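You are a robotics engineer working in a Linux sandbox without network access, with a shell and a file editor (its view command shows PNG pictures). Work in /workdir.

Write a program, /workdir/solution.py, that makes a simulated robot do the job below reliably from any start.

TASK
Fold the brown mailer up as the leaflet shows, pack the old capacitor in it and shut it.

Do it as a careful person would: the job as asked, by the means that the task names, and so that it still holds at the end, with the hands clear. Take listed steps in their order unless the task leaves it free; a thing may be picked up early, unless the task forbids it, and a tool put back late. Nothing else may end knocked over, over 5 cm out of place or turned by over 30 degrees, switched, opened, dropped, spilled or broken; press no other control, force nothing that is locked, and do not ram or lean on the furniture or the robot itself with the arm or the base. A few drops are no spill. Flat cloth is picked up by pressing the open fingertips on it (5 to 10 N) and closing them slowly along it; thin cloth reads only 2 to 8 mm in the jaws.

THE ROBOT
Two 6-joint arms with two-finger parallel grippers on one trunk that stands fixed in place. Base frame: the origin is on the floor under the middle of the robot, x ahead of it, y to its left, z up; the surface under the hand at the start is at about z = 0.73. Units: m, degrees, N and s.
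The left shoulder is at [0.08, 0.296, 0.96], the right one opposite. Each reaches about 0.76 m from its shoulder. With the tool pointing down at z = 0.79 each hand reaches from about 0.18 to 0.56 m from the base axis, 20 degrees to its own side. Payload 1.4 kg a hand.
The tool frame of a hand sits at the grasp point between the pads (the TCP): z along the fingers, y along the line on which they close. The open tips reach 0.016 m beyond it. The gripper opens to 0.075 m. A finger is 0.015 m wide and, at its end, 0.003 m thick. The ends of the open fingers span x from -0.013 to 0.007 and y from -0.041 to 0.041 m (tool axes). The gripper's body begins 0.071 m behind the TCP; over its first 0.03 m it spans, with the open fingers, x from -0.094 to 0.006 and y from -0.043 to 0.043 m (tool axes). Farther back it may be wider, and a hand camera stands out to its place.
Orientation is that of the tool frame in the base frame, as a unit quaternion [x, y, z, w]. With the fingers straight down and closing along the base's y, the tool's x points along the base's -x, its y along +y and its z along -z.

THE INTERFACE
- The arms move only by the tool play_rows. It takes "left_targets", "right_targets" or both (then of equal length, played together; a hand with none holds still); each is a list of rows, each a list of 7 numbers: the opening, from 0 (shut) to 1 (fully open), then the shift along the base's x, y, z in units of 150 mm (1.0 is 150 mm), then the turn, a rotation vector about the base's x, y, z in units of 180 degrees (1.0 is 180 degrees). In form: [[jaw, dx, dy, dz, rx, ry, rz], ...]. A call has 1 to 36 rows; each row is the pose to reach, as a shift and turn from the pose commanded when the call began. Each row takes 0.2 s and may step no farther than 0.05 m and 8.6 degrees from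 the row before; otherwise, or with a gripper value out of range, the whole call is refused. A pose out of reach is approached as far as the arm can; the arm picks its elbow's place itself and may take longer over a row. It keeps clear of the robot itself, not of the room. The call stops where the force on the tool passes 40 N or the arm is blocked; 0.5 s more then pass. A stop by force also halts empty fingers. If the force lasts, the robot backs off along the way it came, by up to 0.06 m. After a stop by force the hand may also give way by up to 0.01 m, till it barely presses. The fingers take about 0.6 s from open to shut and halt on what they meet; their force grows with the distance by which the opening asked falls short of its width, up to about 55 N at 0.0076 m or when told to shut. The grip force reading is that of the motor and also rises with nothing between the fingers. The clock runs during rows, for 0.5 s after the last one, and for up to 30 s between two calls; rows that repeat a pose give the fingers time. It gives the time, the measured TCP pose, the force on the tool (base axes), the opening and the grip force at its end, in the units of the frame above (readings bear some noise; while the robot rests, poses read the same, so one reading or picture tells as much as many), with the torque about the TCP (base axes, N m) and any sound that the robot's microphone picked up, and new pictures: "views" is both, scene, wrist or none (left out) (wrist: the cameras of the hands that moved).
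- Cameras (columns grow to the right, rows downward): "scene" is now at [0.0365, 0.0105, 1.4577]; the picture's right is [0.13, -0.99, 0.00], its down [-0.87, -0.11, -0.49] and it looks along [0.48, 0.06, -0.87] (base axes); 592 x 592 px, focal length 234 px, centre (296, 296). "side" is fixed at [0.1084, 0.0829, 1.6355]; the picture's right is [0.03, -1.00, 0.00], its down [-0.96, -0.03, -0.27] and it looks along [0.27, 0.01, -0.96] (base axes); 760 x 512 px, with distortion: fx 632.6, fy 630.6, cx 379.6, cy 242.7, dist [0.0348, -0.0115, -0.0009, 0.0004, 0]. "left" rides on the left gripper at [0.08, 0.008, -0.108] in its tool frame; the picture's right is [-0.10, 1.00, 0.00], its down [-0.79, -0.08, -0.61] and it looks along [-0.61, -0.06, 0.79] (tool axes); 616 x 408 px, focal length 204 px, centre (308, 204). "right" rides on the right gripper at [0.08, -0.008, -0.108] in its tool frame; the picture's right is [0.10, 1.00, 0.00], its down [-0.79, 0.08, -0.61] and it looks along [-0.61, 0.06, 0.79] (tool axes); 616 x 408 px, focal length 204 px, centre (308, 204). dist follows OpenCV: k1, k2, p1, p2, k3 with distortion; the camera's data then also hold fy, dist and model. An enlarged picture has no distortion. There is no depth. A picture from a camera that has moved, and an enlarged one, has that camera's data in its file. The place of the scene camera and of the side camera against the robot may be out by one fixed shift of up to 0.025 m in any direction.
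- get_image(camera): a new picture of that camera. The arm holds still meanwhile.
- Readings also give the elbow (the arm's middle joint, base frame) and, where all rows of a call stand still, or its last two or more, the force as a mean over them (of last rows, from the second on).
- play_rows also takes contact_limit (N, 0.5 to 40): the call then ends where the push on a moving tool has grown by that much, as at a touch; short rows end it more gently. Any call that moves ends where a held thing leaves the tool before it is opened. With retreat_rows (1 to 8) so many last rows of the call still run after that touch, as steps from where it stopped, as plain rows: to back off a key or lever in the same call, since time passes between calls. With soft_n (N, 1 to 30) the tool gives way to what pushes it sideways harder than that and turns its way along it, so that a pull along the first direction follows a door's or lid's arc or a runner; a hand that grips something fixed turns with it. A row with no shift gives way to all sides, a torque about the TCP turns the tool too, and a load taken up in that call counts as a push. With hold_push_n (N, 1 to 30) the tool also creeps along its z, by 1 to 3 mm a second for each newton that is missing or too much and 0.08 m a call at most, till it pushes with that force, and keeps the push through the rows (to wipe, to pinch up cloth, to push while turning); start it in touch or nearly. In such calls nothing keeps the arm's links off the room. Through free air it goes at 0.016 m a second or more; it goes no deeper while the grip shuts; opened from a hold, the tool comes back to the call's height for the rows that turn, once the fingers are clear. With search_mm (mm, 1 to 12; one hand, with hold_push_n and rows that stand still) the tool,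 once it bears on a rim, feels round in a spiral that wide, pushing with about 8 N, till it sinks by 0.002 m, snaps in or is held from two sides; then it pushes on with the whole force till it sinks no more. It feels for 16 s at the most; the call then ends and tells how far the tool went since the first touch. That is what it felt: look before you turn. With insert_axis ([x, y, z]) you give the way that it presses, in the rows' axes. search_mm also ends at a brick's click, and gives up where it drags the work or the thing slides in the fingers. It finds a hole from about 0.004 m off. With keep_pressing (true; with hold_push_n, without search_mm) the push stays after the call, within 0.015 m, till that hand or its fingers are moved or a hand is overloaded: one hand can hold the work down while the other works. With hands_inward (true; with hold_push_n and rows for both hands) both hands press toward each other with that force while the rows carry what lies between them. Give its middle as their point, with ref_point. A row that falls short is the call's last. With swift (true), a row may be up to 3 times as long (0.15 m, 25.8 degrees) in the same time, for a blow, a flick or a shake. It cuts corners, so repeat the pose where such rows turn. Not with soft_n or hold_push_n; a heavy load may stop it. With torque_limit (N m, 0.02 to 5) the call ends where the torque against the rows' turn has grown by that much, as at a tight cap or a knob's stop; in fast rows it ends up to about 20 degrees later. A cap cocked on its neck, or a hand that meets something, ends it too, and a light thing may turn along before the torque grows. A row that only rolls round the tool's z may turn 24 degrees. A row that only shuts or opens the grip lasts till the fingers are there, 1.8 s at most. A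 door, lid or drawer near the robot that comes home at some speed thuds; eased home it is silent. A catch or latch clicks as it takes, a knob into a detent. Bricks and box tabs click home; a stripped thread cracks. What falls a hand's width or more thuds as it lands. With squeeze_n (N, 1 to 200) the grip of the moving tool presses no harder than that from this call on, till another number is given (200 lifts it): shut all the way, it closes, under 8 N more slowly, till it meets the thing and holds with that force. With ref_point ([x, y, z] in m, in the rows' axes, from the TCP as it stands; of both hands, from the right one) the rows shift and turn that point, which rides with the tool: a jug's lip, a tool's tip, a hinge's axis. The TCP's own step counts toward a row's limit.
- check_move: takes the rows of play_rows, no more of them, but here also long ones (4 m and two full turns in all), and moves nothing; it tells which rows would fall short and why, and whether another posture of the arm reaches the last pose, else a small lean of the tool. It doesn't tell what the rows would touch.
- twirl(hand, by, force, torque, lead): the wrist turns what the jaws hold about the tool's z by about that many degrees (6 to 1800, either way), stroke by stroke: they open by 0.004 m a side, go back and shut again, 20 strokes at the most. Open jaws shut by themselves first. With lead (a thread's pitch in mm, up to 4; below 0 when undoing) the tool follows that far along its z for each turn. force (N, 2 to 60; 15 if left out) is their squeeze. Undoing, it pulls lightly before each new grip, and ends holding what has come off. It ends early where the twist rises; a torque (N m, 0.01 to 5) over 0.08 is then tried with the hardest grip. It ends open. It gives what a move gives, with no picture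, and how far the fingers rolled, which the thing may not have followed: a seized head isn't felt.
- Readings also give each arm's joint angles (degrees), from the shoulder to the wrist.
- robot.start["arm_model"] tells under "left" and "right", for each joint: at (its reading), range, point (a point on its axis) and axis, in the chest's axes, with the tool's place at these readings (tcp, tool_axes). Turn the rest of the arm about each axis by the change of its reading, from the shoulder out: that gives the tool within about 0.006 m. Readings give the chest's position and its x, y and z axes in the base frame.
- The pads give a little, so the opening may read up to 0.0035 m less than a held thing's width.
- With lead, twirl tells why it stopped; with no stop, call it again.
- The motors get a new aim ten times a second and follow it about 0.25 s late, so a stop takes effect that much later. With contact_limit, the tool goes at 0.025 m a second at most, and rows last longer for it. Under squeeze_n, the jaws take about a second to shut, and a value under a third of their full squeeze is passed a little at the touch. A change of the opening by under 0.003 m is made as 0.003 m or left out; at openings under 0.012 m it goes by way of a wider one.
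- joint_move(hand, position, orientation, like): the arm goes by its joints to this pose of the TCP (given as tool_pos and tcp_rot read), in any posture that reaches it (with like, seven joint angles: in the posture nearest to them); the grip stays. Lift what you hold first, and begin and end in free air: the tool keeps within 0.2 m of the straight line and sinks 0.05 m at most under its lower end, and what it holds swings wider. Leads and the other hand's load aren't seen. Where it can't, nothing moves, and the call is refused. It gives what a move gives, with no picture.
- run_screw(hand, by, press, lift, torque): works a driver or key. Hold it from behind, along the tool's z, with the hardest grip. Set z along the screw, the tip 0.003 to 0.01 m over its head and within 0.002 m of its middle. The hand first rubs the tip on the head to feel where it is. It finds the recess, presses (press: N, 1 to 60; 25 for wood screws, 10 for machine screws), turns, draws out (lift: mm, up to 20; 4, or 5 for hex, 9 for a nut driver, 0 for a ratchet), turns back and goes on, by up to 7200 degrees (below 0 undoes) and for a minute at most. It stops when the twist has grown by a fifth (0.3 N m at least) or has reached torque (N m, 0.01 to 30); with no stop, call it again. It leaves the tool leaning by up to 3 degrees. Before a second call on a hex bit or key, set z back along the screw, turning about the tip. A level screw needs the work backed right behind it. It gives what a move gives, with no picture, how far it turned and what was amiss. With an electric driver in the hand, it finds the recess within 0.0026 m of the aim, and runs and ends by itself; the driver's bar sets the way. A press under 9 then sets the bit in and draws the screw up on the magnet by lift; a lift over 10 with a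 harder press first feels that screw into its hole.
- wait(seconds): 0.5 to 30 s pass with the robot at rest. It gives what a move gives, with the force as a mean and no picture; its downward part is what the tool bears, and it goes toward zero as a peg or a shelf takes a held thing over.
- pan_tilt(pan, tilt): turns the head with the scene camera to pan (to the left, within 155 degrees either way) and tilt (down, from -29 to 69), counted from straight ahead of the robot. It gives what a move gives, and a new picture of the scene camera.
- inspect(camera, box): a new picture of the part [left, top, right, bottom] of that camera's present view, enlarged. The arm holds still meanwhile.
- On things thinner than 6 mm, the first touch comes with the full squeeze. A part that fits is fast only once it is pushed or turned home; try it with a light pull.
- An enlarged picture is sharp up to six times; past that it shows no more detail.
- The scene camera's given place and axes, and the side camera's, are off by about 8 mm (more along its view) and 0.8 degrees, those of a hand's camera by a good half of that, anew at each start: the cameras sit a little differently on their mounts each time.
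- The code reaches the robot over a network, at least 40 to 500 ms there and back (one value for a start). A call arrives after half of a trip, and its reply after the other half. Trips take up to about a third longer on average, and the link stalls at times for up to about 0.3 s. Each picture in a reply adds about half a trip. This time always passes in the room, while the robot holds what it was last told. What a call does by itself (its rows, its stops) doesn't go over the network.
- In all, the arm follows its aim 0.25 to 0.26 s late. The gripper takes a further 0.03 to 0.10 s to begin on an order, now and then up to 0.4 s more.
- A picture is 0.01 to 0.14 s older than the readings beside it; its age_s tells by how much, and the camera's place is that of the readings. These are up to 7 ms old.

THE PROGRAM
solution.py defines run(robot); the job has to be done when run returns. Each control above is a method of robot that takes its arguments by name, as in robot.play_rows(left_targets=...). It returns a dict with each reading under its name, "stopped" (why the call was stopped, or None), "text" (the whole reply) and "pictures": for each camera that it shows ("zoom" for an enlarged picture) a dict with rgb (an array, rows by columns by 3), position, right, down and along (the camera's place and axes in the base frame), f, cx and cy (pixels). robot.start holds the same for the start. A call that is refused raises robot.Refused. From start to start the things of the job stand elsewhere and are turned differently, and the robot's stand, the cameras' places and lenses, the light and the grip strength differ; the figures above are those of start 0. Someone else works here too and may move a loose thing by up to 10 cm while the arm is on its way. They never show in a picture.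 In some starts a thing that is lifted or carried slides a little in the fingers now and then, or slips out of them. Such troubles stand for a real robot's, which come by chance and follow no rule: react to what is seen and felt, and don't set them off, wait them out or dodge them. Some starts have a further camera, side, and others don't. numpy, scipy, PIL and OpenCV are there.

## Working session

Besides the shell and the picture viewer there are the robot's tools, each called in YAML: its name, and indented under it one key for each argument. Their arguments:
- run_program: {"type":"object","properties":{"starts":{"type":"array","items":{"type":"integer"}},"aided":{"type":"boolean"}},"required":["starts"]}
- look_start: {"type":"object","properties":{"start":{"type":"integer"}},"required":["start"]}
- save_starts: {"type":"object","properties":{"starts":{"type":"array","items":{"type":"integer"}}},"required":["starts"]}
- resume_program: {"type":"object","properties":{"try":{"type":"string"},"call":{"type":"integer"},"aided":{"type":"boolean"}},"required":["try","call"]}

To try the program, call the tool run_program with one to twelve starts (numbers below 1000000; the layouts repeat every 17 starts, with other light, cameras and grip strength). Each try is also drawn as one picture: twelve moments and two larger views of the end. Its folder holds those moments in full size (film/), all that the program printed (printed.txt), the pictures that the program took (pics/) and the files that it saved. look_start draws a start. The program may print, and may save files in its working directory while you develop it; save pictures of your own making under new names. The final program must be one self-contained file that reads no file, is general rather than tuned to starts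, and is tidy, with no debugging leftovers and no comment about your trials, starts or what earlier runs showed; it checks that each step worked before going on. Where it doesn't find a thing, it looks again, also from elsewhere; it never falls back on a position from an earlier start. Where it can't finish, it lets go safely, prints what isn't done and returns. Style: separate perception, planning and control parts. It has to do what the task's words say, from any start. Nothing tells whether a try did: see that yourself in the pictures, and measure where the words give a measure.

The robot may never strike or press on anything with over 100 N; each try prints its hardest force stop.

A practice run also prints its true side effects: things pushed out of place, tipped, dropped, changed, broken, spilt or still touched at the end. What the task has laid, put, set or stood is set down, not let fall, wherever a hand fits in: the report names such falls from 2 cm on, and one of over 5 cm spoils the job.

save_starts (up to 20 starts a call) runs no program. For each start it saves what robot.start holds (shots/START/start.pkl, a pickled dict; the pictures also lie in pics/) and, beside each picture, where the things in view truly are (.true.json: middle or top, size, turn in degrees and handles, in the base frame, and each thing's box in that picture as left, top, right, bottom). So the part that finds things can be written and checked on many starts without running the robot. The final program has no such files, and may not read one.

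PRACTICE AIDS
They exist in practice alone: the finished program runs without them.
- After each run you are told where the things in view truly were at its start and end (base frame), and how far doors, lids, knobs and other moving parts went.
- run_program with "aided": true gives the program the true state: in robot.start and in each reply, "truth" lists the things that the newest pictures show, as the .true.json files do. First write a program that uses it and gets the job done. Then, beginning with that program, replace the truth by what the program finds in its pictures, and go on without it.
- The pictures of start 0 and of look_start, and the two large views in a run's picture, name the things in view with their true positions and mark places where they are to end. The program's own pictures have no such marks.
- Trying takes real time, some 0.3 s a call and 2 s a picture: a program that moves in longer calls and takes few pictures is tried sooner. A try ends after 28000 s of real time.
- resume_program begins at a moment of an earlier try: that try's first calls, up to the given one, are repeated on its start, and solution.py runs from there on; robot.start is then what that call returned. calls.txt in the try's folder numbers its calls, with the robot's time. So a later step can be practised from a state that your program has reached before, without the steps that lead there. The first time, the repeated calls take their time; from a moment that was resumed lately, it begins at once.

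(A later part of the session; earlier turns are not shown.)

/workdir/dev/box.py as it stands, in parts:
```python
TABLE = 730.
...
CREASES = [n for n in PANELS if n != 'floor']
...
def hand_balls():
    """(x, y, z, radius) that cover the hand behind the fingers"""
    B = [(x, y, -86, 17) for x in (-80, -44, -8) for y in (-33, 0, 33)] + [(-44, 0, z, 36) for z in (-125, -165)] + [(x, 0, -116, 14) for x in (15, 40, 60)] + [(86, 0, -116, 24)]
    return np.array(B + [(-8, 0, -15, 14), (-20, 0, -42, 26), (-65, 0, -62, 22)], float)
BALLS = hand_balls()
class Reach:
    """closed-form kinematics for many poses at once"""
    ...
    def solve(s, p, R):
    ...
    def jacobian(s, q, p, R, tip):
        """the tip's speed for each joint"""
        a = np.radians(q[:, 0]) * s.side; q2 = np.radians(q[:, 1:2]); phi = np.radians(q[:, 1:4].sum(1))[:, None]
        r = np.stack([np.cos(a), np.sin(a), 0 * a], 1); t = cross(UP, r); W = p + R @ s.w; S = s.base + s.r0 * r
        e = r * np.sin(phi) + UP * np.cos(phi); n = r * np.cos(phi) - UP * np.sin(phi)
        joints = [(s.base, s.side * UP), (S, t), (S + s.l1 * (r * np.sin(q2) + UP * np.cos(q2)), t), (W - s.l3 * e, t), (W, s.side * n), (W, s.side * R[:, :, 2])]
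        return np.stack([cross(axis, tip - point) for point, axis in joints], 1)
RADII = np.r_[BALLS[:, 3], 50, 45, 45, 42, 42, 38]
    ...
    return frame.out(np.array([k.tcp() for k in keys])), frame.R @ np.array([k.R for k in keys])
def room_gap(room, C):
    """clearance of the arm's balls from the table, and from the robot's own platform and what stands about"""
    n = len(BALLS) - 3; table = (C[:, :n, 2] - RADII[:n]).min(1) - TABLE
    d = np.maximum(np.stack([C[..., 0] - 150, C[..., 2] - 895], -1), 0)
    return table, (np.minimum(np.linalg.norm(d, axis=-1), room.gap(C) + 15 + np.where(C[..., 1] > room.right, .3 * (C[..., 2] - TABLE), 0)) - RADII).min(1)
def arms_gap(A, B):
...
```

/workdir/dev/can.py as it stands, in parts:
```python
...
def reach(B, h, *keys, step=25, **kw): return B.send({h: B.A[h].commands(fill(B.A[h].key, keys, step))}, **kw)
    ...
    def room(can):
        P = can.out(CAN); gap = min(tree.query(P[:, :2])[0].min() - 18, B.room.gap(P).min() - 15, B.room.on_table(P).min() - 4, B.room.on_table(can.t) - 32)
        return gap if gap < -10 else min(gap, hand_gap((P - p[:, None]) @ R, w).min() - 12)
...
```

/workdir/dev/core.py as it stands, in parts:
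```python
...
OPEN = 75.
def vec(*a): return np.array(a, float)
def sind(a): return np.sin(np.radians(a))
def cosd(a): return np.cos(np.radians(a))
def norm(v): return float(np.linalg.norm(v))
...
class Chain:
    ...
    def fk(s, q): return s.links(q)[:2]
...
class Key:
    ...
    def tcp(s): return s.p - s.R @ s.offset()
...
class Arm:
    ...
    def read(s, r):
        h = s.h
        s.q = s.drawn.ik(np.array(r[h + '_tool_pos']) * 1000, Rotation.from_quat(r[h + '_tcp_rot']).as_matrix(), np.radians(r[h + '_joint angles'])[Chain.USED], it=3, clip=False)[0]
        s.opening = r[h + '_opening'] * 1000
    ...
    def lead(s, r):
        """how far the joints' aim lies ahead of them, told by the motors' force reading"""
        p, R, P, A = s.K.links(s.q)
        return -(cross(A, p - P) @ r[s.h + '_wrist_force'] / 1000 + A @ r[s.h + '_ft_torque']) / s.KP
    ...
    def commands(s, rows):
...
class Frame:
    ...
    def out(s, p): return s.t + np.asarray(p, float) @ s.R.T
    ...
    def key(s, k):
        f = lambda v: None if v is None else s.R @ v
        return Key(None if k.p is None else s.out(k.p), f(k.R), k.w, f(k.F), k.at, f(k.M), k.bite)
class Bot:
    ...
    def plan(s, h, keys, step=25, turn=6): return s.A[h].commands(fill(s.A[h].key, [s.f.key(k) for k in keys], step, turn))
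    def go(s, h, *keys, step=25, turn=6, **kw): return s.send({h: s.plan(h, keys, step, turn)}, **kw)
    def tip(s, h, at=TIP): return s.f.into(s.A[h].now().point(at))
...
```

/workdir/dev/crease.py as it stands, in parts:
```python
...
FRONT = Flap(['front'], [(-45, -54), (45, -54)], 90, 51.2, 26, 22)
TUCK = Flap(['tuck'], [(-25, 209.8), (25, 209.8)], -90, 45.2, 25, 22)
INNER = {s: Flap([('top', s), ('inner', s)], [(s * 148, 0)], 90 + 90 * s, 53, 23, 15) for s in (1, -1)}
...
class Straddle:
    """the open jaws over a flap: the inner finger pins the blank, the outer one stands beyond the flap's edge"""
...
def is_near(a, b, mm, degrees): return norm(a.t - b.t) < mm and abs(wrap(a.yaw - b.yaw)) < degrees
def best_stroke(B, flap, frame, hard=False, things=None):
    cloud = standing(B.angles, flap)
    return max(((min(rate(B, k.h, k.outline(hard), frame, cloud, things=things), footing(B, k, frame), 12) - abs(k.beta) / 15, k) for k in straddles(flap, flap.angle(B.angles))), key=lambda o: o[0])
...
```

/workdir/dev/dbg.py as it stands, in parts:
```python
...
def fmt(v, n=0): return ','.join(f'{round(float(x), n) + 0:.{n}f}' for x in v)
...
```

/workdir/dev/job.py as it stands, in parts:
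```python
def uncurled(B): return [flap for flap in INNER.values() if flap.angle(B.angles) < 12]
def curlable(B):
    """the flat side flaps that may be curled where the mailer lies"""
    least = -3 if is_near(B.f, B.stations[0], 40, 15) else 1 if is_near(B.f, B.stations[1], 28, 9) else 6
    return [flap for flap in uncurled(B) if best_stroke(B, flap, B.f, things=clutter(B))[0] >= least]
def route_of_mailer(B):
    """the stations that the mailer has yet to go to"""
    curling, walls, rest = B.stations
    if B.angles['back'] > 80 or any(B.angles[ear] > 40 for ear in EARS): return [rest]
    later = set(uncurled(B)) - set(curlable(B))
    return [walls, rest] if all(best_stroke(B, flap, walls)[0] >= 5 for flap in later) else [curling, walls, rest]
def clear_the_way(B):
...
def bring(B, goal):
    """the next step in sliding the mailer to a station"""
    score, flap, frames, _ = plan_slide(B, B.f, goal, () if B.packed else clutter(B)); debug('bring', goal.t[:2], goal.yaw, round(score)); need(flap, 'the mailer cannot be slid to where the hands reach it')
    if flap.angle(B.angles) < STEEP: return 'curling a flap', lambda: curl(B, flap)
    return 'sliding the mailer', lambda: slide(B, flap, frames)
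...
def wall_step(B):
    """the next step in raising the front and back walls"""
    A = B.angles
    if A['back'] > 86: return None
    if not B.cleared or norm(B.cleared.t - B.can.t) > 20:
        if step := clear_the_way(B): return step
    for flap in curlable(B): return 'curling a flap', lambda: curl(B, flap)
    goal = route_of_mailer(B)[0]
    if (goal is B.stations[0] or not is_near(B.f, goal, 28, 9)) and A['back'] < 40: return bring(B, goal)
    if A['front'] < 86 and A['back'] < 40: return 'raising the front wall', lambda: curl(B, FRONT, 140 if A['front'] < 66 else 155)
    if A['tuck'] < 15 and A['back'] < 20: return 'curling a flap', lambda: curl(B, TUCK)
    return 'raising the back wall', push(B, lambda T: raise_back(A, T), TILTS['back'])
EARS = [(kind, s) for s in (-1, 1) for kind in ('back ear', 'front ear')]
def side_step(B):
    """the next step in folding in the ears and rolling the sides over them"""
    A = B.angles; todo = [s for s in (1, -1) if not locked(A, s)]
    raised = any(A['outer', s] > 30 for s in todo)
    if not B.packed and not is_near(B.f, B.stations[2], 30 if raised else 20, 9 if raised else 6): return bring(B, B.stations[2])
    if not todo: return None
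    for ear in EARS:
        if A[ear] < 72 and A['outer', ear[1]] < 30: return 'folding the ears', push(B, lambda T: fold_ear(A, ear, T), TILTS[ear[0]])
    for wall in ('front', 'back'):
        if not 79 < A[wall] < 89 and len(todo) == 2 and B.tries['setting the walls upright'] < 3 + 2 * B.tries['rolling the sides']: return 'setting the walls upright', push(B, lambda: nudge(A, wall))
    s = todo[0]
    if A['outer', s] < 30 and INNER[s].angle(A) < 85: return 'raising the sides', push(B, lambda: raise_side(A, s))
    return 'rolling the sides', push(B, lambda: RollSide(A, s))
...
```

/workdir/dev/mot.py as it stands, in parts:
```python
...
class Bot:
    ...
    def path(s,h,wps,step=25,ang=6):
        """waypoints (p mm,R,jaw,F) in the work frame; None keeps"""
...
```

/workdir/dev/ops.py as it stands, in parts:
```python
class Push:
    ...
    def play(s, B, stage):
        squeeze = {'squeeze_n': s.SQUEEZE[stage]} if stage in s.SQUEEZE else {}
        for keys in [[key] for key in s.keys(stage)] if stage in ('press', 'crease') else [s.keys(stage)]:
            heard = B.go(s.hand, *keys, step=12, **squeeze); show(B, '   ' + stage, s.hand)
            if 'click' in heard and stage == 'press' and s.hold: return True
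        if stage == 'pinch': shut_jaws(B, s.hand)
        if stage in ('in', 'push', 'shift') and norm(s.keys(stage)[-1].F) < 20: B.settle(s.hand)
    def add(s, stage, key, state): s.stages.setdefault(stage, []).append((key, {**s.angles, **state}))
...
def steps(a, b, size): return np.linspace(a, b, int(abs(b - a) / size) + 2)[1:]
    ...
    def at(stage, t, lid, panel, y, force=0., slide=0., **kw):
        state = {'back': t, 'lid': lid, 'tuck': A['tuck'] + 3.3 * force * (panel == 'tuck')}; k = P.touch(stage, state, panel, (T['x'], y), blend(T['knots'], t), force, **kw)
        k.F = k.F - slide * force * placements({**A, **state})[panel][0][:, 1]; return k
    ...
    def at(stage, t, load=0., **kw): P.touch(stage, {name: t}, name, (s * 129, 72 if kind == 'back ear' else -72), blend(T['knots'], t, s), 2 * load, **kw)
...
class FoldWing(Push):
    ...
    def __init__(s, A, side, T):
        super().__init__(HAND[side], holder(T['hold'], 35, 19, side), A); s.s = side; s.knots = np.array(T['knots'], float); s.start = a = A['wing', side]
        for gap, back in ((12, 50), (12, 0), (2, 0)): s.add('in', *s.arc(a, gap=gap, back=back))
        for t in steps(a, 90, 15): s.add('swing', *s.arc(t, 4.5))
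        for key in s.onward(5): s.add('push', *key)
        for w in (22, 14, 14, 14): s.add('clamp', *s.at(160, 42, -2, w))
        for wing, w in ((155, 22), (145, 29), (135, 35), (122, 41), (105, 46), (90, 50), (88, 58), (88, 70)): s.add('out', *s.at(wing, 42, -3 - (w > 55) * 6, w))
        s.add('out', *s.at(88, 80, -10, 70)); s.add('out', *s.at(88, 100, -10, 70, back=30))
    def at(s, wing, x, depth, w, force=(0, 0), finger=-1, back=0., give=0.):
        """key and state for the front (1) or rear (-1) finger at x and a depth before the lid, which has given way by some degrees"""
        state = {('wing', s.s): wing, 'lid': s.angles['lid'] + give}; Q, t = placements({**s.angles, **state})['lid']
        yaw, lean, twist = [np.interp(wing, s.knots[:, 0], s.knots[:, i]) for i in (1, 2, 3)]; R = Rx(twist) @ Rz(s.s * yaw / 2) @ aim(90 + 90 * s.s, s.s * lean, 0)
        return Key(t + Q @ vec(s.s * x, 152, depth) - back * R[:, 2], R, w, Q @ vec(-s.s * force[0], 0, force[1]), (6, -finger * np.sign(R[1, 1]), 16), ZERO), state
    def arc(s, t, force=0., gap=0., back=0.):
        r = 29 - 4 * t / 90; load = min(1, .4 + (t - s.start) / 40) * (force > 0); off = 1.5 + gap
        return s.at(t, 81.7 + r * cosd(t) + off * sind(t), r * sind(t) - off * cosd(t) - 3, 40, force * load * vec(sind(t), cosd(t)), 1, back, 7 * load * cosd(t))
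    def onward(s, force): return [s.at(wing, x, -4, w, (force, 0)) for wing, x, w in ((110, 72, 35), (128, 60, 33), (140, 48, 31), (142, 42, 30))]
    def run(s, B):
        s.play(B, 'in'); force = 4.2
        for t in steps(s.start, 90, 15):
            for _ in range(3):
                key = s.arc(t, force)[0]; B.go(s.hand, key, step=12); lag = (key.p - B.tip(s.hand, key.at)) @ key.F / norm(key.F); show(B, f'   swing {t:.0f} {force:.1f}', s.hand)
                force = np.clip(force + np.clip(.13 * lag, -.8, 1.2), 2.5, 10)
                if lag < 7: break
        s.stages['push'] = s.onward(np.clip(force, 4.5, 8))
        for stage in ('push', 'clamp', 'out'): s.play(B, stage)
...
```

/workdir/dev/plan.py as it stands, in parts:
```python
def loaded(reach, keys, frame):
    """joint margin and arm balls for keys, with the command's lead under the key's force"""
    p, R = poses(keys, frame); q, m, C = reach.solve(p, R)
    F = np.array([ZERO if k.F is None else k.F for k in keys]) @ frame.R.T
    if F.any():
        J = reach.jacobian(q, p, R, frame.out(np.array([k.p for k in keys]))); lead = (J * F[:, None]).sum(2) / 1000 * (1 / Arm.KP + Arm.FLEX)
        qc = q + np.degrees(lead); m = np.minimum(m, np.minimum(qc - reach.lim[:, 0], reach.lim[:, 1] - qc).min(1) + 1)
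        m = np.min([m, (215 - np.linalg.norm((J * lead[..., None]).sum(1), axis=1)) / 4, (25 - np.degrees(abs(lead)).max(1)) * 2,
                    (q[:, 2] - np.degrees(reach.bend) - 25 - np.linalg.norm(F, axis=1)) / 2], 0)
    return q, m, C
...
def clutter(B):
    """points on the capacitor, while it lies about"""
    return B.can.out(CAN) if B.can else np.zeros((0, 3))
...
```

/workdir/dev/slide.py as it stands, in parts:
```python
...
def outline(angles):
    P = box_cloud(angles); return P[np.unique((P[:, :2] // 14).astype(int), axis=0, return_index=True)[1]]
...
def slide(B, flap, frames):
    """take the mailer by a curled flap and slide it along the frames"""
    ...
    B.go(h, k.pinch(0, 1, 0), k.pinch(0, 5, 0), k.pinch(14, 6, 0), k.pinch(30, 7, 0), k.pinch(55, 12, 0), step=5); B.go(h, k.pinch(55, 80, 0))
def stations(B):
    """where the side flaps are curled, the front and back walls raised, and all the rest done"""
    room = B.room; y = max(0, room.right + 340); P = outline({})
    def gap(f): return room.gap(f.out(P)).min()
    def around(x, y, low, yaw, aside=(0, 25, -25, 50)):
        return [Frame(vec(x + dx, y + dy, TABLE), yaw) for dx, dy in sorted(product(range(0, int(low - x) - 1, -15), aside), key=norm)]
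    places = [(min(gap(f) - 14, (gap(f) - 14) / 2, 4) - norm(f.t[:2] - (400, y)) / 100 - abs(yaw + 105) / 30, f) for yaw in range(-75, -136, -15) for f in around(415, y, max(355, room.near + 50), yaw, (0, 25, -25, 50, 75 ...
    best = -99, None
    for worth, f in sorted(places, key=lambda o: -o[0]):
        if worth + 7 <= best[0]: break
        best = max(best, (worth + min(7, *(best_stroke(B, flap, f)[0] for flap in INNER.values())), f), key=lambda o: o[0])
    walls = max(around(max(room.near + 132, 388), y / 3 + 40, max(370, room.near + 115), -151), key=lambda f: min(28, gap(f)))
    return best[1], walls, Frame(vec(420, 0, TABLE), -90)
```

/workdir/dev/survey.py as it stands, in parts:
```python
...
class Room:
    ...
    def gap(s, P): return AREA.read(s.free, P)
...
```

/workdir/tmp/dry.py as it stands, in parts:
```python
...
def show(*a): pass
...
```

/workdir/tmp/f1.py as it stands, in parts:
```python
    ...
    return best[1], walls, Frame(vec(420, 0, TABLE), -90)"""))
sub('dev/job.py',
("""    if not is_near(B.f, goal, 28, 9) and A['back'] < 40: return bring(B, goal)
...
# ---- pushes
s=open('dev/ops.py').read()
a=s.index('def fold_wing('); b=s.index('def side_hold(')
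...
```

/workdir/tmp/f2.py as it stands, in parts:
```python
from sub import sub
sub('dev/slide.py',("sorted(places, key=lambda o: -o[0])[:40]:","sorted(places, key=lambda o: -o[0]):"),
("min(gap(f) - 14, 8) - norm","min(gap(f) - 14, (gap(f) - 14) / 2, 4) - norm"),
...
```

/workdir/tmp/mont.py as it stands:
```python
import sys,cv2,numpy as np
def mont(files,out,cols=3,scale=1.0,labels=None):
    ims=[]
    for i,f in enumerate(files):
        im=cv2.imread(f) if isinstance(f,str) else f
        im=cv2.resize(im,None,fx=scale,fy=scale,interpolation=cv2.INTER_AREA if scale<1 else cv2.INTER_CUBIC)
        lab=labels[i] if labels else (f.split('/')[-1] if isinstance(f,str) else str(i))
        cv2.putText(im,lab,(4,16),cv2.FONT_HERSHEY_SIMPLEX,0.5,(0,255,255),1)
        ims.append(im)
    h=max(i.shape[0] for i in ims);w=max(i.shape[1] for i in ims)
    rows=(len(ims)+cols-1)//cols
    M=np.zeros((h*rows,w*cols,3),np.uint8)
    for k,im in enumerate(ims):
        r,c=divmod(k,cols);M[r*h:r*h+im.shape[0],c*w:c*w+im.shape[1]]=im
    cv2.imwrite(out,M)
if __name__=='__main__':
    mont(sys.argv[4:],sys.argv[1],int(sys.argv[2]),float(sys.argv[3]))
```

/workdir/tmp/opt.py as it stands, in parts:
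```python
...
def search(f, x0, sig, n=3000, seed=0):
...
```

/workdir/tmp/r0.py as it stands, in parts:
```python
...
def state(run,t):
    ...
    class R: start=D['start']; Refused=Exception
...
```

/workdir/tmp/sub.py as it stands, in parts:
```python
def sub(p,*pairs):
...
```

```bash
cd /workdir/tmp; cat r0.py; cat > land2.py <<'EOF'
from r0 import *
for run in sys.argv[1:]:
    B=state(run,100); room=B.room; P=outline({}); B.angles=dict.fromkeys(CREASES,0.)
    print(run, room.near, room.right, [(f.t[:2].round().tolist(), f.yaw) for f in stations(B)])
    for yaw in range(-75,-151,-15):
        s=f'{yaw:5d} '
        for x in (340,355,385,415):
            for y in (-25,0,50,100):
                f=Frame(vec(x,y,TABLE),yaw); s+=f'{room.gap(f.out(P)).min():3.0f}:'+'/'.join(f'{best_stroke(B,fl,f)[0]:.0f}' for fl in INNER.values()).ljust(7)
            s+='|'
        print(s)
EOF
OMP_NUM_THREADS=1 python3 land2.py 080_start82; cd ..; cat dev/survey.py; for s in 77 83; do grep -B4 'meet the robot' runs/080_start$s/log.txt | cut -c1-120; done; grep -h '^room' runs/080*/log.txt
```

```text
# offline: restore a state of a run:  B=state('078_start48', t)
from lib import *
load(*'core box see survey plan shape crease slide push can ops calib sense job dbg'.split())
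def debug(*a): print(*a)
def state(run,t):
    D=pickle.load(open(f'/workdir/runs/{run}/states.pkl','rb')); S=D['states'][min(D['states'],key=lambda k:abs(k-t))]
    class R: start=D['start']; Refused=Exception
    B=Bot(R); B.pics['scene']=S['scene']; B.head=S['head']; B.room.__dict__.update(S['room']); B.f=Frame(*S['f']); B.can=Frame(*S['can']); B.lay=B.can.t; B.angles=S['angles']; B.packed=S['packed']; B.phase=S['phase']
    for h,a in B.A.items():
        a.correct(S['errors'][h]); a.reach=Reach(a); a.qc,a.goal,a.slip,k,a.jaw,a.adrift=S['A'][h]; a.key=Key(); a.key.__dict__.update(k)
    A=B.angles; B.angles=dict.fromkeys(CREASES,0.); B.stations=stations(B); B.angles=A; B.tries=Counter(); B.cleared=B.can; return B
class Grid:
    """level cells over the table"""
    def __init__(s, low, high, cell):
        s.low = vec(*low); s.cell = cell; s.x, s.y = np.meshgrid(*[np.arange(a, b, cell) for a, b in zip(low, high)], indexing='ij')
    def seen(s, view, image, z=TABLE): return lookup(image, view.project(np.stack([s.x, s.y, z + 0 * s.x], -1)), 0)
    def read(s, image, P):
        i = np.clip(np.round((P[..., :2] - s.low) / s.cell).astype(int), 0, np.array(image.shape) - 1); return image[i[..., 0], i[..., 1]]
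    def size(s, mm): n = int(mm / s.cell) | 1; return np.ones((n, n), 'u1')
AREA = Grid((100, -650), (1000, 800), 4)
def find_blank(view):
    """rough place of the flat blank, and how well it matches (0 to 1)"""
    brown = AREA.seen(view, view.brown); card = np.clip(brown / np.percentile(brown, 98) * 2 - .4, 0, 1).astype('f4'); patch = Grid((-300, -300), (301, 301), AREA.cell); best = (-1,)
    card = cv2.copyMakeBorder(card, *[len(patch.x) // 2] * 4, cv2.BORDER_CONSTANT)
    for yaw in range(-180, 180, 3):
        inside = (panel_at(np.stack([patch.x, patch.y, 0 * patch.x], -1) @ Rz(yaw)) >= 0).astype('f4'); ring = cv2.dilate(inside, patch.size(50)) - inside
        score = cv2.matchTemplate(card, inside / inside.sum() - ring / ring.sum(), cv2.TM_CCORR); i = np.unravel_index(score.argmax(), score.shape)
        best = max(best, (float(score[i]), AREA.x[i], AREA.y[i], yaw))
    return Frame(vec(*best[1:3], TABLE), best[3]), best[0]
def whiteness(view): return np.minimum(view.rgb[..., 0] / view.cast, view.rgb[..., 2])
def find_can(view):
    """the capacitor's can, by its bright top"""
    grid = Grid((130, -520), (700, 450), 2)
    white = grid.seen(view, whiteness(view), TABLE + 31); ground = cv2.medianBlur(white.astype('u1'), 71).astype('f4'); best = (2.5, None)
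    for share in (1.25, 1.45, 1.8, 2.4):
        mask = cv2.morphologyEx(((white > share * ground) & (white > 40)).astype('u1'), cv2.MORPH_CLOSE, grid.size(7)); mask = cv2.morphologyEx(mask, cv2.MORPH_OPEN, grid.size(7))
        for outline in cv2.findContours(mask, cv2.RETR_EXTERNAL, cv2.CHAIN_APPROX_NONE)[0]:
            (j, i), size, turn = cv2.minAreaRect(outline); fill = cv2.contourArea(outline) / max(size[0] * size[1], 1); width, length = (np.sort(size) + 1) * grid.cell
            misfit = np.hypot(np.hypot((length - 83) / 7, (width - 45) / 5), (1 - fill) / .15)
            if misfit < best[0]: best = misfit, Frame(vec(*(grid.low + vec(i, j) * grid.cell), TABLE), wrap(90 * (size[0] > size[1]) - turn))
    return best[1]
def print_lines():
    """the three lines of print on the capacitor's label"""
    label = Grid((-35, -20), (36, 21), 1); lines = (abs(label.x) < 27) & (abs(abs(abs(label.y) - 4.25) - 4.25) < 2.6)
    return cv2.GaussianBlur(lines.astype('f4'), (0, 0), 1.2)
LABEL = print_lines()
def find_label(view, near, reach, turns):
    """the capacitor by the print on its top, at most `reach` from a frame and turned from it by one of the turns; None if it is not there"""
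    grid = Grid((-35 - reach, -20 - reach), (36 + reach, 21 + reach), 1); top = np.stack([grid.x, grid.y, 31 + 0 * grid.x], -1); best = (0,); grain = .004 * (grid.x % 2).astype('f4')
    for turn in turns:
        frame = Frame(near.t, near.yaw + turn); light = np.log(lookup(view.rgb[..., 1], view.project(frame.out(top)), 0) + 10)
        ink = np.minimum(cv2.morphologyEx(light, cv2.MORPH_BLACKHAT, grid.size(5)), .3)
        ink -= np.maximum(*[cv2.morphologyEx(ink, cv2.MORPH_OPEN, np.ones(size, 'u1')) for size in ((11, 1), (1, 9))]); score = cv2.matchTemplate(cv2.GaussianBlur(ink, (0, 0), 1.5) + grain, LABEL, cv2.TM_CCOEFF_NORMED)
        i = np.unravel_index(score.argmax(), score.shape); best = max(best, (float(score[i]), *frame.out((i[0] - reach, i[1] - reach, 0)), frame.yaw))
    DBG.score = best[0]
    return Frame(best[1:4], best[4]) if best[0] > .56 else None
class Room:
    """the table's near and right edges, and what stands at the back of it"""
    def __init__(s, near=200., right=-280., taken=AREA.x > 590):
        s.near = near; s.right = right; s.free = cv2.distanceTransform((~(taken | (AREA.y < right - 140))).astype('u1'), cv2.DIST_L2, 5) * AREA.cell
    def gap(s, P): return AREA.read(s.free, P)
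    def on_table(s, P): return np.minimum(P[..., 0] - s.near, P[..., 1] - s.right)
def survey_room(view, blank, can):
    colour = np.log(AREA.seen(view, view.rgb) + 10); cells = np.stack([AREA.x, AREA.y, 0 * AREA.x], -1)
    loose = (cv2.dilate((panel_at(blank.into(cells)) >= 0).astype('u1'), AREA.size(22)) > 0) | (np.linalg.norm(cells[..., :2] - can.t[:2], axis=-1) < 90)
    steps = [abs(np.roll(colour, 1, axis) - np.roll(colour, -1, axis)).max(-1) for axis in (0, 1)]
    def edge(axis, lines, before, least, unseen):
        step = np.ma.median(np.ma.array(steps[axis], mask=loose | ~lines), 1 - axis).filled(0); places = (AREA.x[:, 0], AREA.y[0])[axis]
        return places[(step > least) & (places < before)].max(initial=unseen) - AREA.cell
    near = edge(0, abs(AREA.y - 50) < 280, blank.t[0] - 30, .12, 190); right = edge(1, abs(AREA.x - near - 200) < 170, -150, .06, -450)
    rough = ((np.hypot(*steps) > .16) & (AREA.x > near + 330) & (AREA.y > right + 25) & ~loose).astype('u1')
    _, blob, stats, _ = cv2.connectedComponentsWithStats(cv2.morphologyEx(rough, cv2.MORPH_CLOSE, AREA.size(30)))
    return Room(near, right, np.maximum.accumulate((blob > 0) & (stats[blob, cv2.CC_STAT_AREA] > 60), 0))
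bring [355.   0.] -90 -3
## curling a flap call 97 @148
stroke front 25->0 left [-45. -54.] -30 1 score -0
   confirm 0.68 0.68 0 0
FAILED left hand out of reach, approached as far as the arm can: row 16 (row 16: the arm would meet the robot's body; sh
--
bring [355.   0.] -90 -4
## curling a flap call 111 @170
stroke ('top', -1) 1->0 right [-148.    0.] 30 -1 score 1
   confirm 0.89 0.89 0 0
FAILED right hand out of reach, approached as far as the arm can: row 12 (row 12: the arm would meet the robot's body; s
--
   = 390,39 yaw -150.5 can 294,-301 89 fw=85 rfe=-12 riw=23 lfe=-11 liw=27 call 248 #12 ag 0.91
## raising the front wall call 248 @435
stroke front 85->155 right [ 45. -54.] 20 -1 score 3
   confirm 0.83 0.83 0 0
FAILED right hand out of reach, approached as far as the arm can: row 16 (row 16: the arm would meet the robot's body; s
bring [385.   0.] -90 3
## curling a flap call 82 @114
stroke front -0->0 left [-45. -54.] -30 1 score 4
   confirm 1.00 1.00 0 0
FAILED left hand out of reach, approached as far as the arm can: row 16 (row 16: the arm would meet the robot's body; sh
room 300 -350 [([400.0, 0.0], -90), ([432.0, 40.0], -151), ([420.0, 0.0], -90)]
room 200 -442 [([370.0, 0.0], -90), ([388.0, 40.0], -151), ([420.0, 0.0], -90)]
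room 252 -346 [([385.0, 0.0], -90), ([388.0, 40.0], -151), ([420.0, 0.0], -90)]
room 252 -294 [([385.0, 46.0], -90), ([388.0, 55.0], -151), ([420.0, 0.0], -90)]
room 304 -298 [([385.0, 42.0], -90), ([436.0, 54.0], -151), ([420.0, 0.0], -90)]
room 200 -394 [([355.0, -25.0], -90), ([388.0, 40.0], -151), ([420.0, 0.0], -90)]
room 200 -394 [([355.0, 0.0], -90), ([388.0, 40.0], -151), ([420.0, 0.0], -90)]
room 304 -346 [([400.0, 0.0], -90), ([436.0, 40.0], -151), ([420.0, 0.0], -90)]
room 252 -454 [([400.0, 0.0], -90), ([388.0, 40.0], -151), ([420.0, 0.0], -90)]
room 200 -398 [([400.0, -25.0], -135), ([388.0, 40.0], -151), ([420.0, 0.0], -90)]
room 204 -450 [([385.0, 0.0], -90), ([388.0, 40.0], -151), ([420.0, 0.0], -90)]
room 304 -398 [([400.0, 0.0], -90), ([436.0, 40.0], -151), ([420.0, 0.0], -90)]Traceback (most recent call last):
  File "/workdir/tmp/land2.py", line 3, in <module>
    B=state(run,100); room=B.room; P=outline({}); B.angles=dict.fromkeys(CREASES,0.)
  File "/workdir/tmp/r0.py", line 8, in state
    B=Bot(R); B.pics['scene']=S['scene']; B.head=S['head']; B.room.__dict__.update(S['room']); B.f=Frame(*S['f']); B.can=Frame(*S['can']); B.lay=B.can.t; B.angles=S['angles']; B.packed=S['packed']; B.phase=S['phase']
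      ^^^
NameError: name 'Bot' is not defined
```

```bash
cd /workdir/tmp; cat lib.py; sed -i 's/^from r0 import \*/exec(open("r0.py").read())/' land2.py; OMP_NUM_THREADS=1 python3 land2.py 080_start82
```

```text
import sys,pickle,time,glob,os;sys.path.insert(0,'/workdir/tmp')
from mont import mont
def load(*names): exec(''.join(open(f'/workdir/dev/{n}.py').read() for n in names),sys.modules['__main__'].__dict__)
080_start82 200 -398 [([400.0, -25.0], -135), ([388.0, 40.0], -151), ([420.0, 0.0], -90)]
  -75   8:11/-6    8:9/-7    20:7/-8    28:5/-6   |  0:10/-5    0:9/-6     4:6/-7    12:3/-1   |  0:6/-3     0:7/-3     0:5/-0     0:2/5    |  0:6/5      0:4/6      0:4/8      0:1/9    |
  -90  12:3/3     12:3/3     12:1/5     24:-0/11  |  0:10/4     0:8/7      0:3/9      8:2/10   |  0:9/8      0:11/10    0:8/9      0:5/9    |  0:8/7      0:9/9      0:6/11     0:3/11   |
 -105   8:-9/11    8:-7/10   16:-6/11   26:-0/11  |  0:-8/10    0:-6/9     4:-1/11   12:4/10   |  0:-2/6     0:-3/8     0:-3/9     0:6/8    |  0:6/4      0:6/6      0:3/5      0:2/6    |
 -120  45:-16/6   37:-17/7   16:-10/7   24:-5/8   | 29:-13/4   26:-14/7    0:-9/6     9:-3/8   |  4:-7/4     0:-7/4     0:-2/6     0:4/6    |  0:-3/4     0:-0/5     0:5/6      0:5/6    |
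 -135  69:-18/6   59:-16/5   52:-14/7   41:-14/10 | 56:-18/5   43:-16/6   36:-12/8   29:-7/8   | 37:-12/6   20:-6/7     8:-2/8     0:-1/7   | 17:-4/3     0:1/5      0:3/5      0:6/2    |
 -150  74:-46/5   81:-46/5   76:-46/7   74:-46/9  | 64:-31/3   69:-31/3   60:-31/4   58:-31/7  | 33:-10/-2  37:-7/-1   34:-3/-3   28:-3/0   |  6:0/-11    9:0/-7     8:4/-7     0:4/-9   |
```

```bash
cd /workdir/tmp; cat > body.py <<'EOF'
exec(open("r0.py").read())
import re
def probe(run,t,flap,h,e,beta,flip,th0):
    B=state(run,t); k=Straddle(flap,h,vec(*e,0),beta,flip,th0); a=B.A[h]
    keys=[B.f.key(k.key(-4 if th0<15 else 0,w=OPEN,F=F)) for F in (0,.5,.75,.99)]
    a.goal=np.radians(a.reach.solve(keys[0].tcp()[None],keys[0].R[None])[0][0])
    out=[]
    for qc,*_ in a.commands(keys):
        p,R=a.K.fk(qc+a.off); q,m,C=a.reach.solve(p[None],R[None]); C=C[0]; n=len(BALLS)
        d=np.linalg.norm(np.maximum(np.stack([C[:,0]-150,C[:,2]-895],-1),0),axis=1)-RADII; i=d[:n].argmin()
        out.append(f'm {m[0]:.0f} plat {d[i]:.0f} b{i} {fmt(C[i])} q {fmt(q[0])}')
    return out
for run in sorted(glob.glob('/workdir/runs/080_*')+glob.glob('/workdir/runs/078_*')):
    L=open(run+'/log.txt').read().split('## ')
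    for s in L:
        m=re.search(r"@(\d+)\nstroke (front|tuck|\('top', -?1\)) (-?\d+)->\d+ (\w+) \[(.*?)\] (-?\d+) (-?1) score",s)
        if m:
            flap={'front':FRONT,'tuck':TUCK,"('top', 1)":INNER[1],"('top', -1)":INNER[-1]}[m[2]]
            bad='meet the robot' in s
            if not bad and not run.endswith(('77','83','72','70')): continue
            o=probe(os.path.basename(run),float(m[1]),flap,m[4],list(map(float,m[5].split())),int(m[6]),int(m[7]),int(m[3]))
            print('BAD' if bad else '   ',os.path.basename(run)[-2:],m[2][:5],m[4][0],m[6],m[7],o[-1], '||', o[0][:16])
EOF
OMP_NUM_THREADS=1 python3 body.py
```

```text
    70 front l 0 -1 m 44 plat 143 b14 317,292,811 q 2,51,102,29,94,1 || m 41 plat 159 b1
    70 front l 0 -1 m 44 plat 140 b14 314,272,816 q 5,51,102,31,96,4 || m 41 plat 156 b1
    70 ('top r -20 1 m 46 plat 51 b14 225,-206,814 q 23,35,129,14,98,16 || m 49 plat 102 b1
    70 ('top l 20 -1 m 37 plat 15 b14 189,215,818 q 18,31,138,9,99,22 || m 41 plat 70 b14
    70 front r 10 -1 m 31 plat 48 b14 222,-12,807 q 53,56,88,34,91,27 || m 28 plat 66 b14
    70 front r 20 -1 m 48 plat 23 b14 197,-44,801 q 53,48,105,22,93,28 || m 44 plat 56 b14
    70 tuck r -30 1 m 52 plat 146 b14 320,-273,773 q 13,52,109,16,88,-13 || m 47 plat 226 b1
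    72 front l 20 -1 m 42 plat 55 b14 229,327,814 q -24,36,133,13,101,23 || m 47 plat 125 b1
    72 front l 30 -1 m 35 plat 28 b14 202,303,808 q -18,33,140,8,106,25 || m 39 plat 121 b1
    72 ('top l 20 -1 m 52 plat 140 b14 314,411,797 q -11,48,109,20,83,-31 || m 48 plat 180 b1
    72 ('top r -30 1 m 44 plat 11 b14 185,-171,795 q 32,39,131,8,104,26 || m 49 plat 86 b14
    72 front r 20 -1 m 38 plat 22 b14 196,-28,799 q 53,54,96,26,92,25 || m 34 plat 57 b14
    72 front r 20 -1 m 39 plat 26 b14 200,-34,799 q 52,53,97,25,92,24 || m 36 plat 62 b14
    72 tuck r -30 1 m 57 plat 118 b14 292,-270,776 q 15,51,113,13,87,-14 || m 51 plat 195 b1
    72 tuck r -30 1 m 40 plat 156 b14 330,-250,761 q 16,60,98,20,88,-12 || m 35 plat 238 b1
    77 front l -20 1 m 57 plat 23 b14 197,92,798 q 44,46,113,18,94,28 || m 52 plat 66 b14
BAD 77 front l -30 1 m 47 plat -9 b14 165,129,794 q 43,40,128,7,95,28 || m 51 plat 55 b14
BAD 77 ('top r 30 -1 m 46 plat -5 b14 169,-51,777 q 69,54,104,18,85,-2 || m 41 plat 39 b14
    77 front l -20 1 m 35 plat 96 b14 270,89,780 q 37,60,92,29,90,21 || m 30 plat 151 b1
    77 ('top r -20 1 m 38 plat 23 b14 197,-202,820 q 24,32,137,10,99,22 || m 42 plat 74 b14
    77 ('top l 20 -1 m 41 plat 21 b14 195,213,815 q 21,34,134,10,99,19 || m 45 plat 75 b14
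    77 front r 10 -1 m 33 plat 47 b14 221,-15,811 q 52,55,91,32,90,27 || m 30 plat 66 b14
    77 front r 20 -1 m 49 plat 21 b14 195,-43,804 q 53,48,106,21,93,28 || m 45 plat 54 b14
BAD 77 front r 20 -1 m 47 plat 20 b14 194,-43,805 q 54,49,105,22,92,26 || m 43 plat 54 b14
    77 front r 0 -1 m 20 plat 77 b14 251,-3,813 q 51,64,75,44,87,21 || m 17 plat 86 b14
    77 tuck r -30 1 m 50 plat 150 b14 324,-255,769 q 16,54,107,16,88,-12 || m 44 plat 230 b1
BAD 83 front l -30 1 m 20 plat -24 b14 149,281,813 q 38,26,154,-1,76,-23 || m 25 plat 57 b14
    83 front l -20 1 m 52 plat 42 b14 216,180,807 q 46,42,122,17,80,-16 || m 57 plat 101 b1
    83 front l -20 1 m 54 plat 52 b14 226,186,809 q 44,43,121,20,78,-18 || m 59 plat 109 b1
    83 ('top r -20 1 m 53 plat 50 b14 224,-199,808 q 22,42,121,16,99,18 || m 57 plat 106 b1
    83 ('top l 20 -1 m 46 plat 51 b14 225,218,812 q 18,37,128,12,98,16 || m 50 plat 107 b1
    83 front r 10 -1 m 25 plat 45 b14 219,-11,806 q 50,61,81,37,90,25 || m 22 plat 66 b14
    83 front r 20 -1 m 42 plat 20 b14 194,-44,800 q 50,52,99,23,92,25 || m 38 plat 57 b14
    83 tuck r -30 1 m 45 plat 137 b14 311,-267,775 q 13,55,103,19,88,-12 || m 40 plat 219 b1
```

```bash
cd /workdir; cat > tmp/f3.py <<'EOF'
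from sub import sub
sub('dev/box.py',("""def room_gap(room, C):""","""def platform_gap(P): return np.linalg.norm(np.maximum(P[..., ::2] - (150, 895), 0), axis=-1)
def room_gap(room, C):"""),
("""    d = np.maximum(np.stack([C[..., 0] - 150, C[..., 2] - 895], -1), 0)
    return table, (np.minimum(np.linalg.norm(d, axis=-1), room""","""    return table, (np.minimum(platform_gap(C), room"""),
("BALLS = hand_balls()","BALLS = hand_balls()\nCAMERA_BALL = 14"))
sub('dev/plan.py',("""        m = np.min([m, (215""","""        camera = C[:, CAMERA_BALL]; camera = camera + (reach.jacobian(q, p, R, camera) * lead[..., None]).sum(1)
        m = np.min([m, (platform_gap(camera) - 28) / 2, (215"""))
sub('dev/slide.py',("""def stations(B):
    \"\"\"where the side flaps are curled, the front and back walls raised, and all the rest done\"\"\"
    room = B.room; y = max(0, room.right + 340); P = outline({})
    def gap(f): return room.gap(f.out(P)).min()
    def around(x, y, low, yaw, aside=(0, 25, -25, 50)):
        return [Frame(vec(x + dx, y + dy, TABLE), yaw) for dx, dy in sorted(product(range(0, int(low - x) - 1, -15), aside), key=norm)]
    places = [(min(gap(f) - 14, (gap(f) - 14) / 2, 4) - norm(f.t[:2] - (400, y)) / 100 - abs(yaw + 105) / 30, f) for yaw in range(-75, -136, -15) for f in around(415, y, max(355, room.near + 50), yaw, (0, 25, -25, 50, 75))]
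    best = -99, None
    for worth, f in sorted(places, key=lambda o: -o[0]):
        if worth + 7 <= best[0]: break
        best = max(best, (worth + min(7, *(best_stroke(B, flap, f)[0] for flap in INNER.values())), f), key=lambda o: o[0])
    walls = max(around(max(room.near + 132, 388), y / 3 + 40, max(370, room.near + 115), -151), key=lambda f: min(28, gap(f)))
    return best[1], walls, Frame(vec(420, 0, TABLE), -90)
""","""class Stations:
    \"\"\"where each side flap is curled, where the front and back walls are raised, and where all the rest is done\"\"\"
    def __init__(s, B):
        s.room = room = B.room; s.y = max(0, room.right + 340); s.blank = outline({}); s.rest = Frame(vec(420, 0, TABLE), -90)
        s.walls = max(s.around(max(room.near + 132, 388), s.y / 3 + 40, max(370, room.near + 115), -151, (0, 25, -25, 50)), key=lambda f: min(28, s.gap(f)))
        score, place = s.curling_place(B, INNER.values()); s.curling = {flap: place if score > 5 else s.curling_place(B, [flap])[1] for flap in INNER.values()}
    def gap(s, f): return s.room.gap(f.out(s.blank)).min()
    def around(s, x, y, low, yaw, aside):
        return [Frame(vec(x + dx, y + dy, TABLE), yaw) for dx, dy in sorted(product(range(0, int(low - x) - 1, -15), aside), key=norm)]
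    def curling_place(s, B, flaps):
        frames = [f for yaw in range(-75, -136, -15) for f in s.around(415, s.y, max(340, s.room.near + 50), yaw, (0, 25, -25, 50, 75))]; best = -99, None
        def worth(f): spare = s.gap(f) - 12; return min(spare, spare / 2, 4) - norm(f.t[:2] - (400, s.y)) / 100 - abs(f.yaw + 105) / 30
        for f in sorted(frames, key=worth, reverse=True):
            if worth(f) + 7 <= best[0]: break
            best = max(best, (worth(f) + min(7, *(best_stroke(B, flap, f)[0] for flap in flaps)), f), key=lambda o: o[0])
        return best
"""))
sub('dev/job.py',("""    least = -3 if is_near(B.f, B.stations[0], 40, 15) else 1 if is_near(B.f, B.stations[1], 28, 9) else 6
    return [flap for flap in uncurled(B) if best_stroke(B, flap, B.f, things=clutter(B))[0] >= least]""",
"""    def least(flap): return -3 if is_near(B.f, B.stations.curling[flap], 40, 15) else 1 if is_near(B.f, B.stations.walls, 28, 9) else 6
    return [flap for flap in uncurled(B) if best_stroke(B, flap, B.f, things=clutter(B))[0] >= least(flap)]"""),
("""    curling, walls, rest = B.stations
    if B.angles['back'] > 80 or any(B.angles[ear] > 40 for ear in EARS): return [rest]
    later = set(uncurled(B)) - set(curlable(B))
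    return [walls, rest] if all(best_stroke(B, flap, walls)[0] >= 5 for flap in later) else [curling, walls, rest]""",
"""    S = B.stations
    if B.angles['back'] > 80 or any(B.angles[ear] > 40 for ear in EARS): return [S.rest]
    now = curlable(B); curling = {S.curling[flap] for flap in uncurled(B) if flap not in now and best_stroke(B, flap, S.walls)[0] < 5}
    return sorted(curling, key=lambda f: -f.yaw) + [S.walls, S.rest]"""),
("(goal is B.stations[0] or not","(goal in B.stations.curling.values() or not"),
("is_near(B.f, B.stations[2], 30 if raised else 20, 9 if raised else 6): return bring(B, B.stations[2])","is_near(B.f, B.stations.rest, 30 if raised else 20, 9 if raised else 6): return bring(B, B.stations.rest)"))
sub('dev/ops.py',("""        for t in steps(a, 90, 15): s.add('swing', *s.arc(t, 4.5))""","""        for t in steps(a, 90, 15): s.add('swing', *s.arc(t, 3.5))"""),
("back=0., give=0.):","back=0., give=0., height=152):"),("vec(s.s * x, 152, depth)","vec(s.s * x, height, depth)"),
("""        r = 29 - 4 * t / 90; load = min(1, .4 + (t - s.start) / 40) * (force > 0); off = 1.5 + gap
        return s.at(t, 81.7 + r * cosd(t) + off * sind(t), r * sind(t) - off * cosd(t) - 3, 40, force * load * vec(sind(t), cosd(t)), 1, back, 7 * load * cosd(t))""",
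"""        r, height = np.interp(t, (30, 90), (31, 29)), np.interp(t, (35, 80), (146, 152)); off = 1.5 + gap; F = force * vec(sind(t - 8), cosd(t - 8))
        return s.at(t, 81.7 + r * cosd(t) + off * sind(t), r * sind(t) - off * cosd(t) - 3, 40, F, 1, back, 12 * cosd(t) * (force > 0), height)
    def swung(s, B):
        \"\"\"the wing's angle, told by where the fingertip has got to\"\"\"
        keys = {t: s.arc(t, 1)[0] for t in range(0, 120, 2)}; p = B.tip(s.hand, keys[0].at); return min(keys, key=lambda t: norm(keys[t].p - p))"""),
("""        s.play(B, 'in'); force = 4.2
        for t in steps(s.start, 90, 15):
            for _ in range(3):
                key = s.arc(t, force)[0]; B.go(s.hand, key, step=12); lag = (key.p - B.tip(s.hand, key.at)) @ key.F / norm(key.F); show(B, f'   swing {t:.0f} {force:.1f}', s.hand)
                force = np.clip(force + np.clip(.13 * lag, -.8, 1.2), 2.5, 10)
                if lag < 7: break
        s.stages['push'] = s.onward(np.clip(force, 4.5, 8))""",
"""        s.play(B, 'in'); angle, force = s.start, 2.8
        for _ in range(16):
            goal = min(angle + 14, 96); B.go(s.hand, s.arc(goal, force)[0], step=12); angle = s.swung(B); show(B, f'   swing {goal:.0f} {force:.1f} -> {angle}', s.hand)
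            force = np.clip(force + np.clip(.08 * (goal - 3 - angle), -.6, .8), 2.2, 8)
            if angle > 86: break
        s.stages['push'] = s.onward(np.clip(force + 1, 4.5, 8))"""))
EOF
PYTHONPATH=tmp python3 tmp/f3.py; grep -n 'stations' dev/calib.py dev/dbg.py dev/core.py tmp/dry.py tmp/r0.py | cut -c1-260; cat dev/calib.py
```

```text
dev/calib.py:47:    B.can = Frame(blank.out(B.f.into(B.can.t)), B.can.yaw + blank.yaw - B.f.yaw); B.lay = B.can.t; B.f = blank; B.room = survey_room(table, B.f, B.can); B.stations = stations(B)
dev/calib.py:48:    debug_map(B); debug('room', B.room.near, B.room.right, [(f.t[:2].round().tolist(), f.yaw) for f in B.stations])
dev/dbg.py:64:    B.f = Frame(*S['f']); B.can = Frame(*S['can']); B.lay = B.can.t; DBG.map = Frame(*S['map']); B.angles = S['angles']; B.packed = S['packed']; B.phase = S['phase']; B.stations = stations(B)
dev/core.py:152:        s.angles = dict.fromkeys(CREASES, 0.); s.loose = set(); s.can = s.lay = None; s.packed = False; s.room = Room(); s.lookouts = {}; s.head = s.stations = None; s.busy = 'right'; s.held = None; s.mishaps = []; s.slips = Counter()
tmp/dry.py:47:    B.room=Room(near,right,(AREA.x>leaf)&(AREA.y>-100)); B.stations=stations(B); debug('room',near,right,[(f.t[:2].round().tolist(), f.yaw) for f in B.stations])
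tmp/r0.py:11:    A=B.angles; B.angles=dict.fromkeys(CREASES,0.); B.stations=stations(B); B.angles=A; B.tries=Counter(); B.cleared=B.can; return B
def look(B, camera, P, margin=25):
    """an enlarged picture of the points P"""
    arm = B.A.get(camera); lens = B.pics[camera]; pos, axes = arm.camera(arm.q) if arm else B.head; size = lens['rgb'].shape[1::-1]
    d = (P - pos) @ axes; uv = d[:, :2] / np.maximum(d[:, 2:], 20) * lens['f'] + (lens['cx'], lens['cy'])
    low = np.clip(uv.min(0) - margin, 0, np.subtract(size, 60)); box = np.r_[low, np.clip(uv.max(0) + margin, low + 60, size)]
    pic = B.call('inspect', camera=camera, box=box.astype(int).tolist())['pictures']['zoom']; q = arm and arm.joints_of(pic)
    view = Sight(pic, *(arm.camera(q) if arm else B.head)); view.joints = q; debug_keep(view, camera, pic); return view
def look_at_table(B): return look(B, 'scene', np.array([(x, y, TABLE) for x in (150, 850) for y in (-520, 650)]), 0)
ERRORS = vec(.5, .4, .4, 2.5, 2, 2.5, 12, 6, 6, .5, .7, 4, 4, 4, .4, .4, .4)
def fit_arms(B, blank, views):
    """correct both arms so that their cameras are where the views, placed against the blank, were taken; gives the blank's true place"""
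    upright = {h: B.A[h].drawn.ik(vec(400, 150 * SIDES[h], 800), DOWN, B.A[h].q)[0] for h in HANDS}
    def place(x): return Frame(blank.t + (*x[:2], 0), blank.yaw + x[2])
    def misfit(x):
        out = [x[:3] / BLANK_SPREAD]
        for (h, a), errors in zip(B.A.items(), x[3:].reshape(2, -1)):
            a.correct(errors); tip = (TIP - a.mount[0]) @ a.mount[1]; out += [errors / ERRORS, (a.K.fk(upright[h] + a.off)[0] - a.drawn.fk(upright[h])[0]) / 5]
            for view in views[h]:
                pos, axes = a.camera(view.joints)
                out += [(pos + axes @ tip - place(x).out(blank.into(view.pos + view.axes @ tip))) / .6, np.degrees(logm(axes @ (Rz(x[2]) @ view.axes).T)) / .2]
        return np.concatenate(out)
    x = least_squares(misfit, np.zeros(37), loss='soft_l1', f_scale=2.5, x_scale=np.r_[BLANK_SPREAD, ERRORS, ERRORS], diff_step=None, max_nfev=25).x; left = misfit(x)
    debug('arms', f'rms {left.std():.2f} max {abs(left).max():.1f}', x[:3].round(1), x[3:].reshape(2, -1)[:, :9].round(1).tolist())
    for a in B.A.values(): a.reach = Reach(a); a.resync(); a.adrift = True
    need(left.std() < 2, 'the hand cameras do not agree on the mailer'); return place(x)
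BLANK_SPREAD = vec(25, 25, 2)
def spot_things(B):
    """find the flat blank, the capacitor and the free part of the table with the head's camera"""
    for pan, tilt in ((5, 60), (15, 54), (-8, 56)):
        B.head = camera_of(B.call('pan_tilt', pan=pan, tilt=tilt)['pictures']['scene']); table = look_at_table(B); B.f, match = find_blank(table)
        if match < .5: continue
        view = look(B, 'scene', B.f.out(RIM[0]), 15)
        if place_camera(view, B.f) < .5: continue
        table.pos, table.axes = B.head = view.pos, view.axes; B.can = seek_can(B); B.room = survey_room(table, B.f, B.can); return table
    raise Failed('the flat mailer is not to be seen')
def calibrate(B):
    """learn where the hands truly are, from their cameras' pictures of the flat blank"""
    for h, a in B.A.items(): a.correct(np.zeros(17)); a.reach = Reach(a); a.resync(); B.jm(h, ASIDE[h].p, ASIDE[h].R)
    table = spot_things(B); views = {h: [] for h in HANDS}
    for h in HANDS:
        for key in calibration_poses(B, h, 7):
            move(B, h, key); B.call('wait', seconds=.5); view = look(B, h, B.f.out(RIM[0]), 30)
            if place_camera(view, B.f) > .5: views[h].append(view)
        move(B, h, ASIDE[h]); debug(h, len(views[h]), 'views'); need(len(views[h]) >= 4, f'the {h} camera does not see the mailer')
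    again = look(B, 'scene', B.f.out(RIM[0]), 15); need(place_camera(again, B.f) > .5 and norm((B.f.t - again.pos) @ again.axes - (B.f.t - table.pos) @ table.axes) < 4, 'the mailer was moved')
    blank = fit_arms(B, B.f, views); table.pos, table.axes = B.head = blank.out(B.f.into(table.pos)), Rz(blank.yaw - B.f.yaw) @ table.axes
    B.can = Frame(blank.out(B.f.into(B.can.t)), B.can.yaw + blank.yaw - B.f.yaw); B.lay = B.can.t; B.f = blank; B.room = survey_room(table, B.f, B.can); B.stations = stations(B)
    debug_map(B); debug('room', B.room.near, B.room.right, [(f.t[:2].round().tolist(), f.yaw) for f in B.stations])
```

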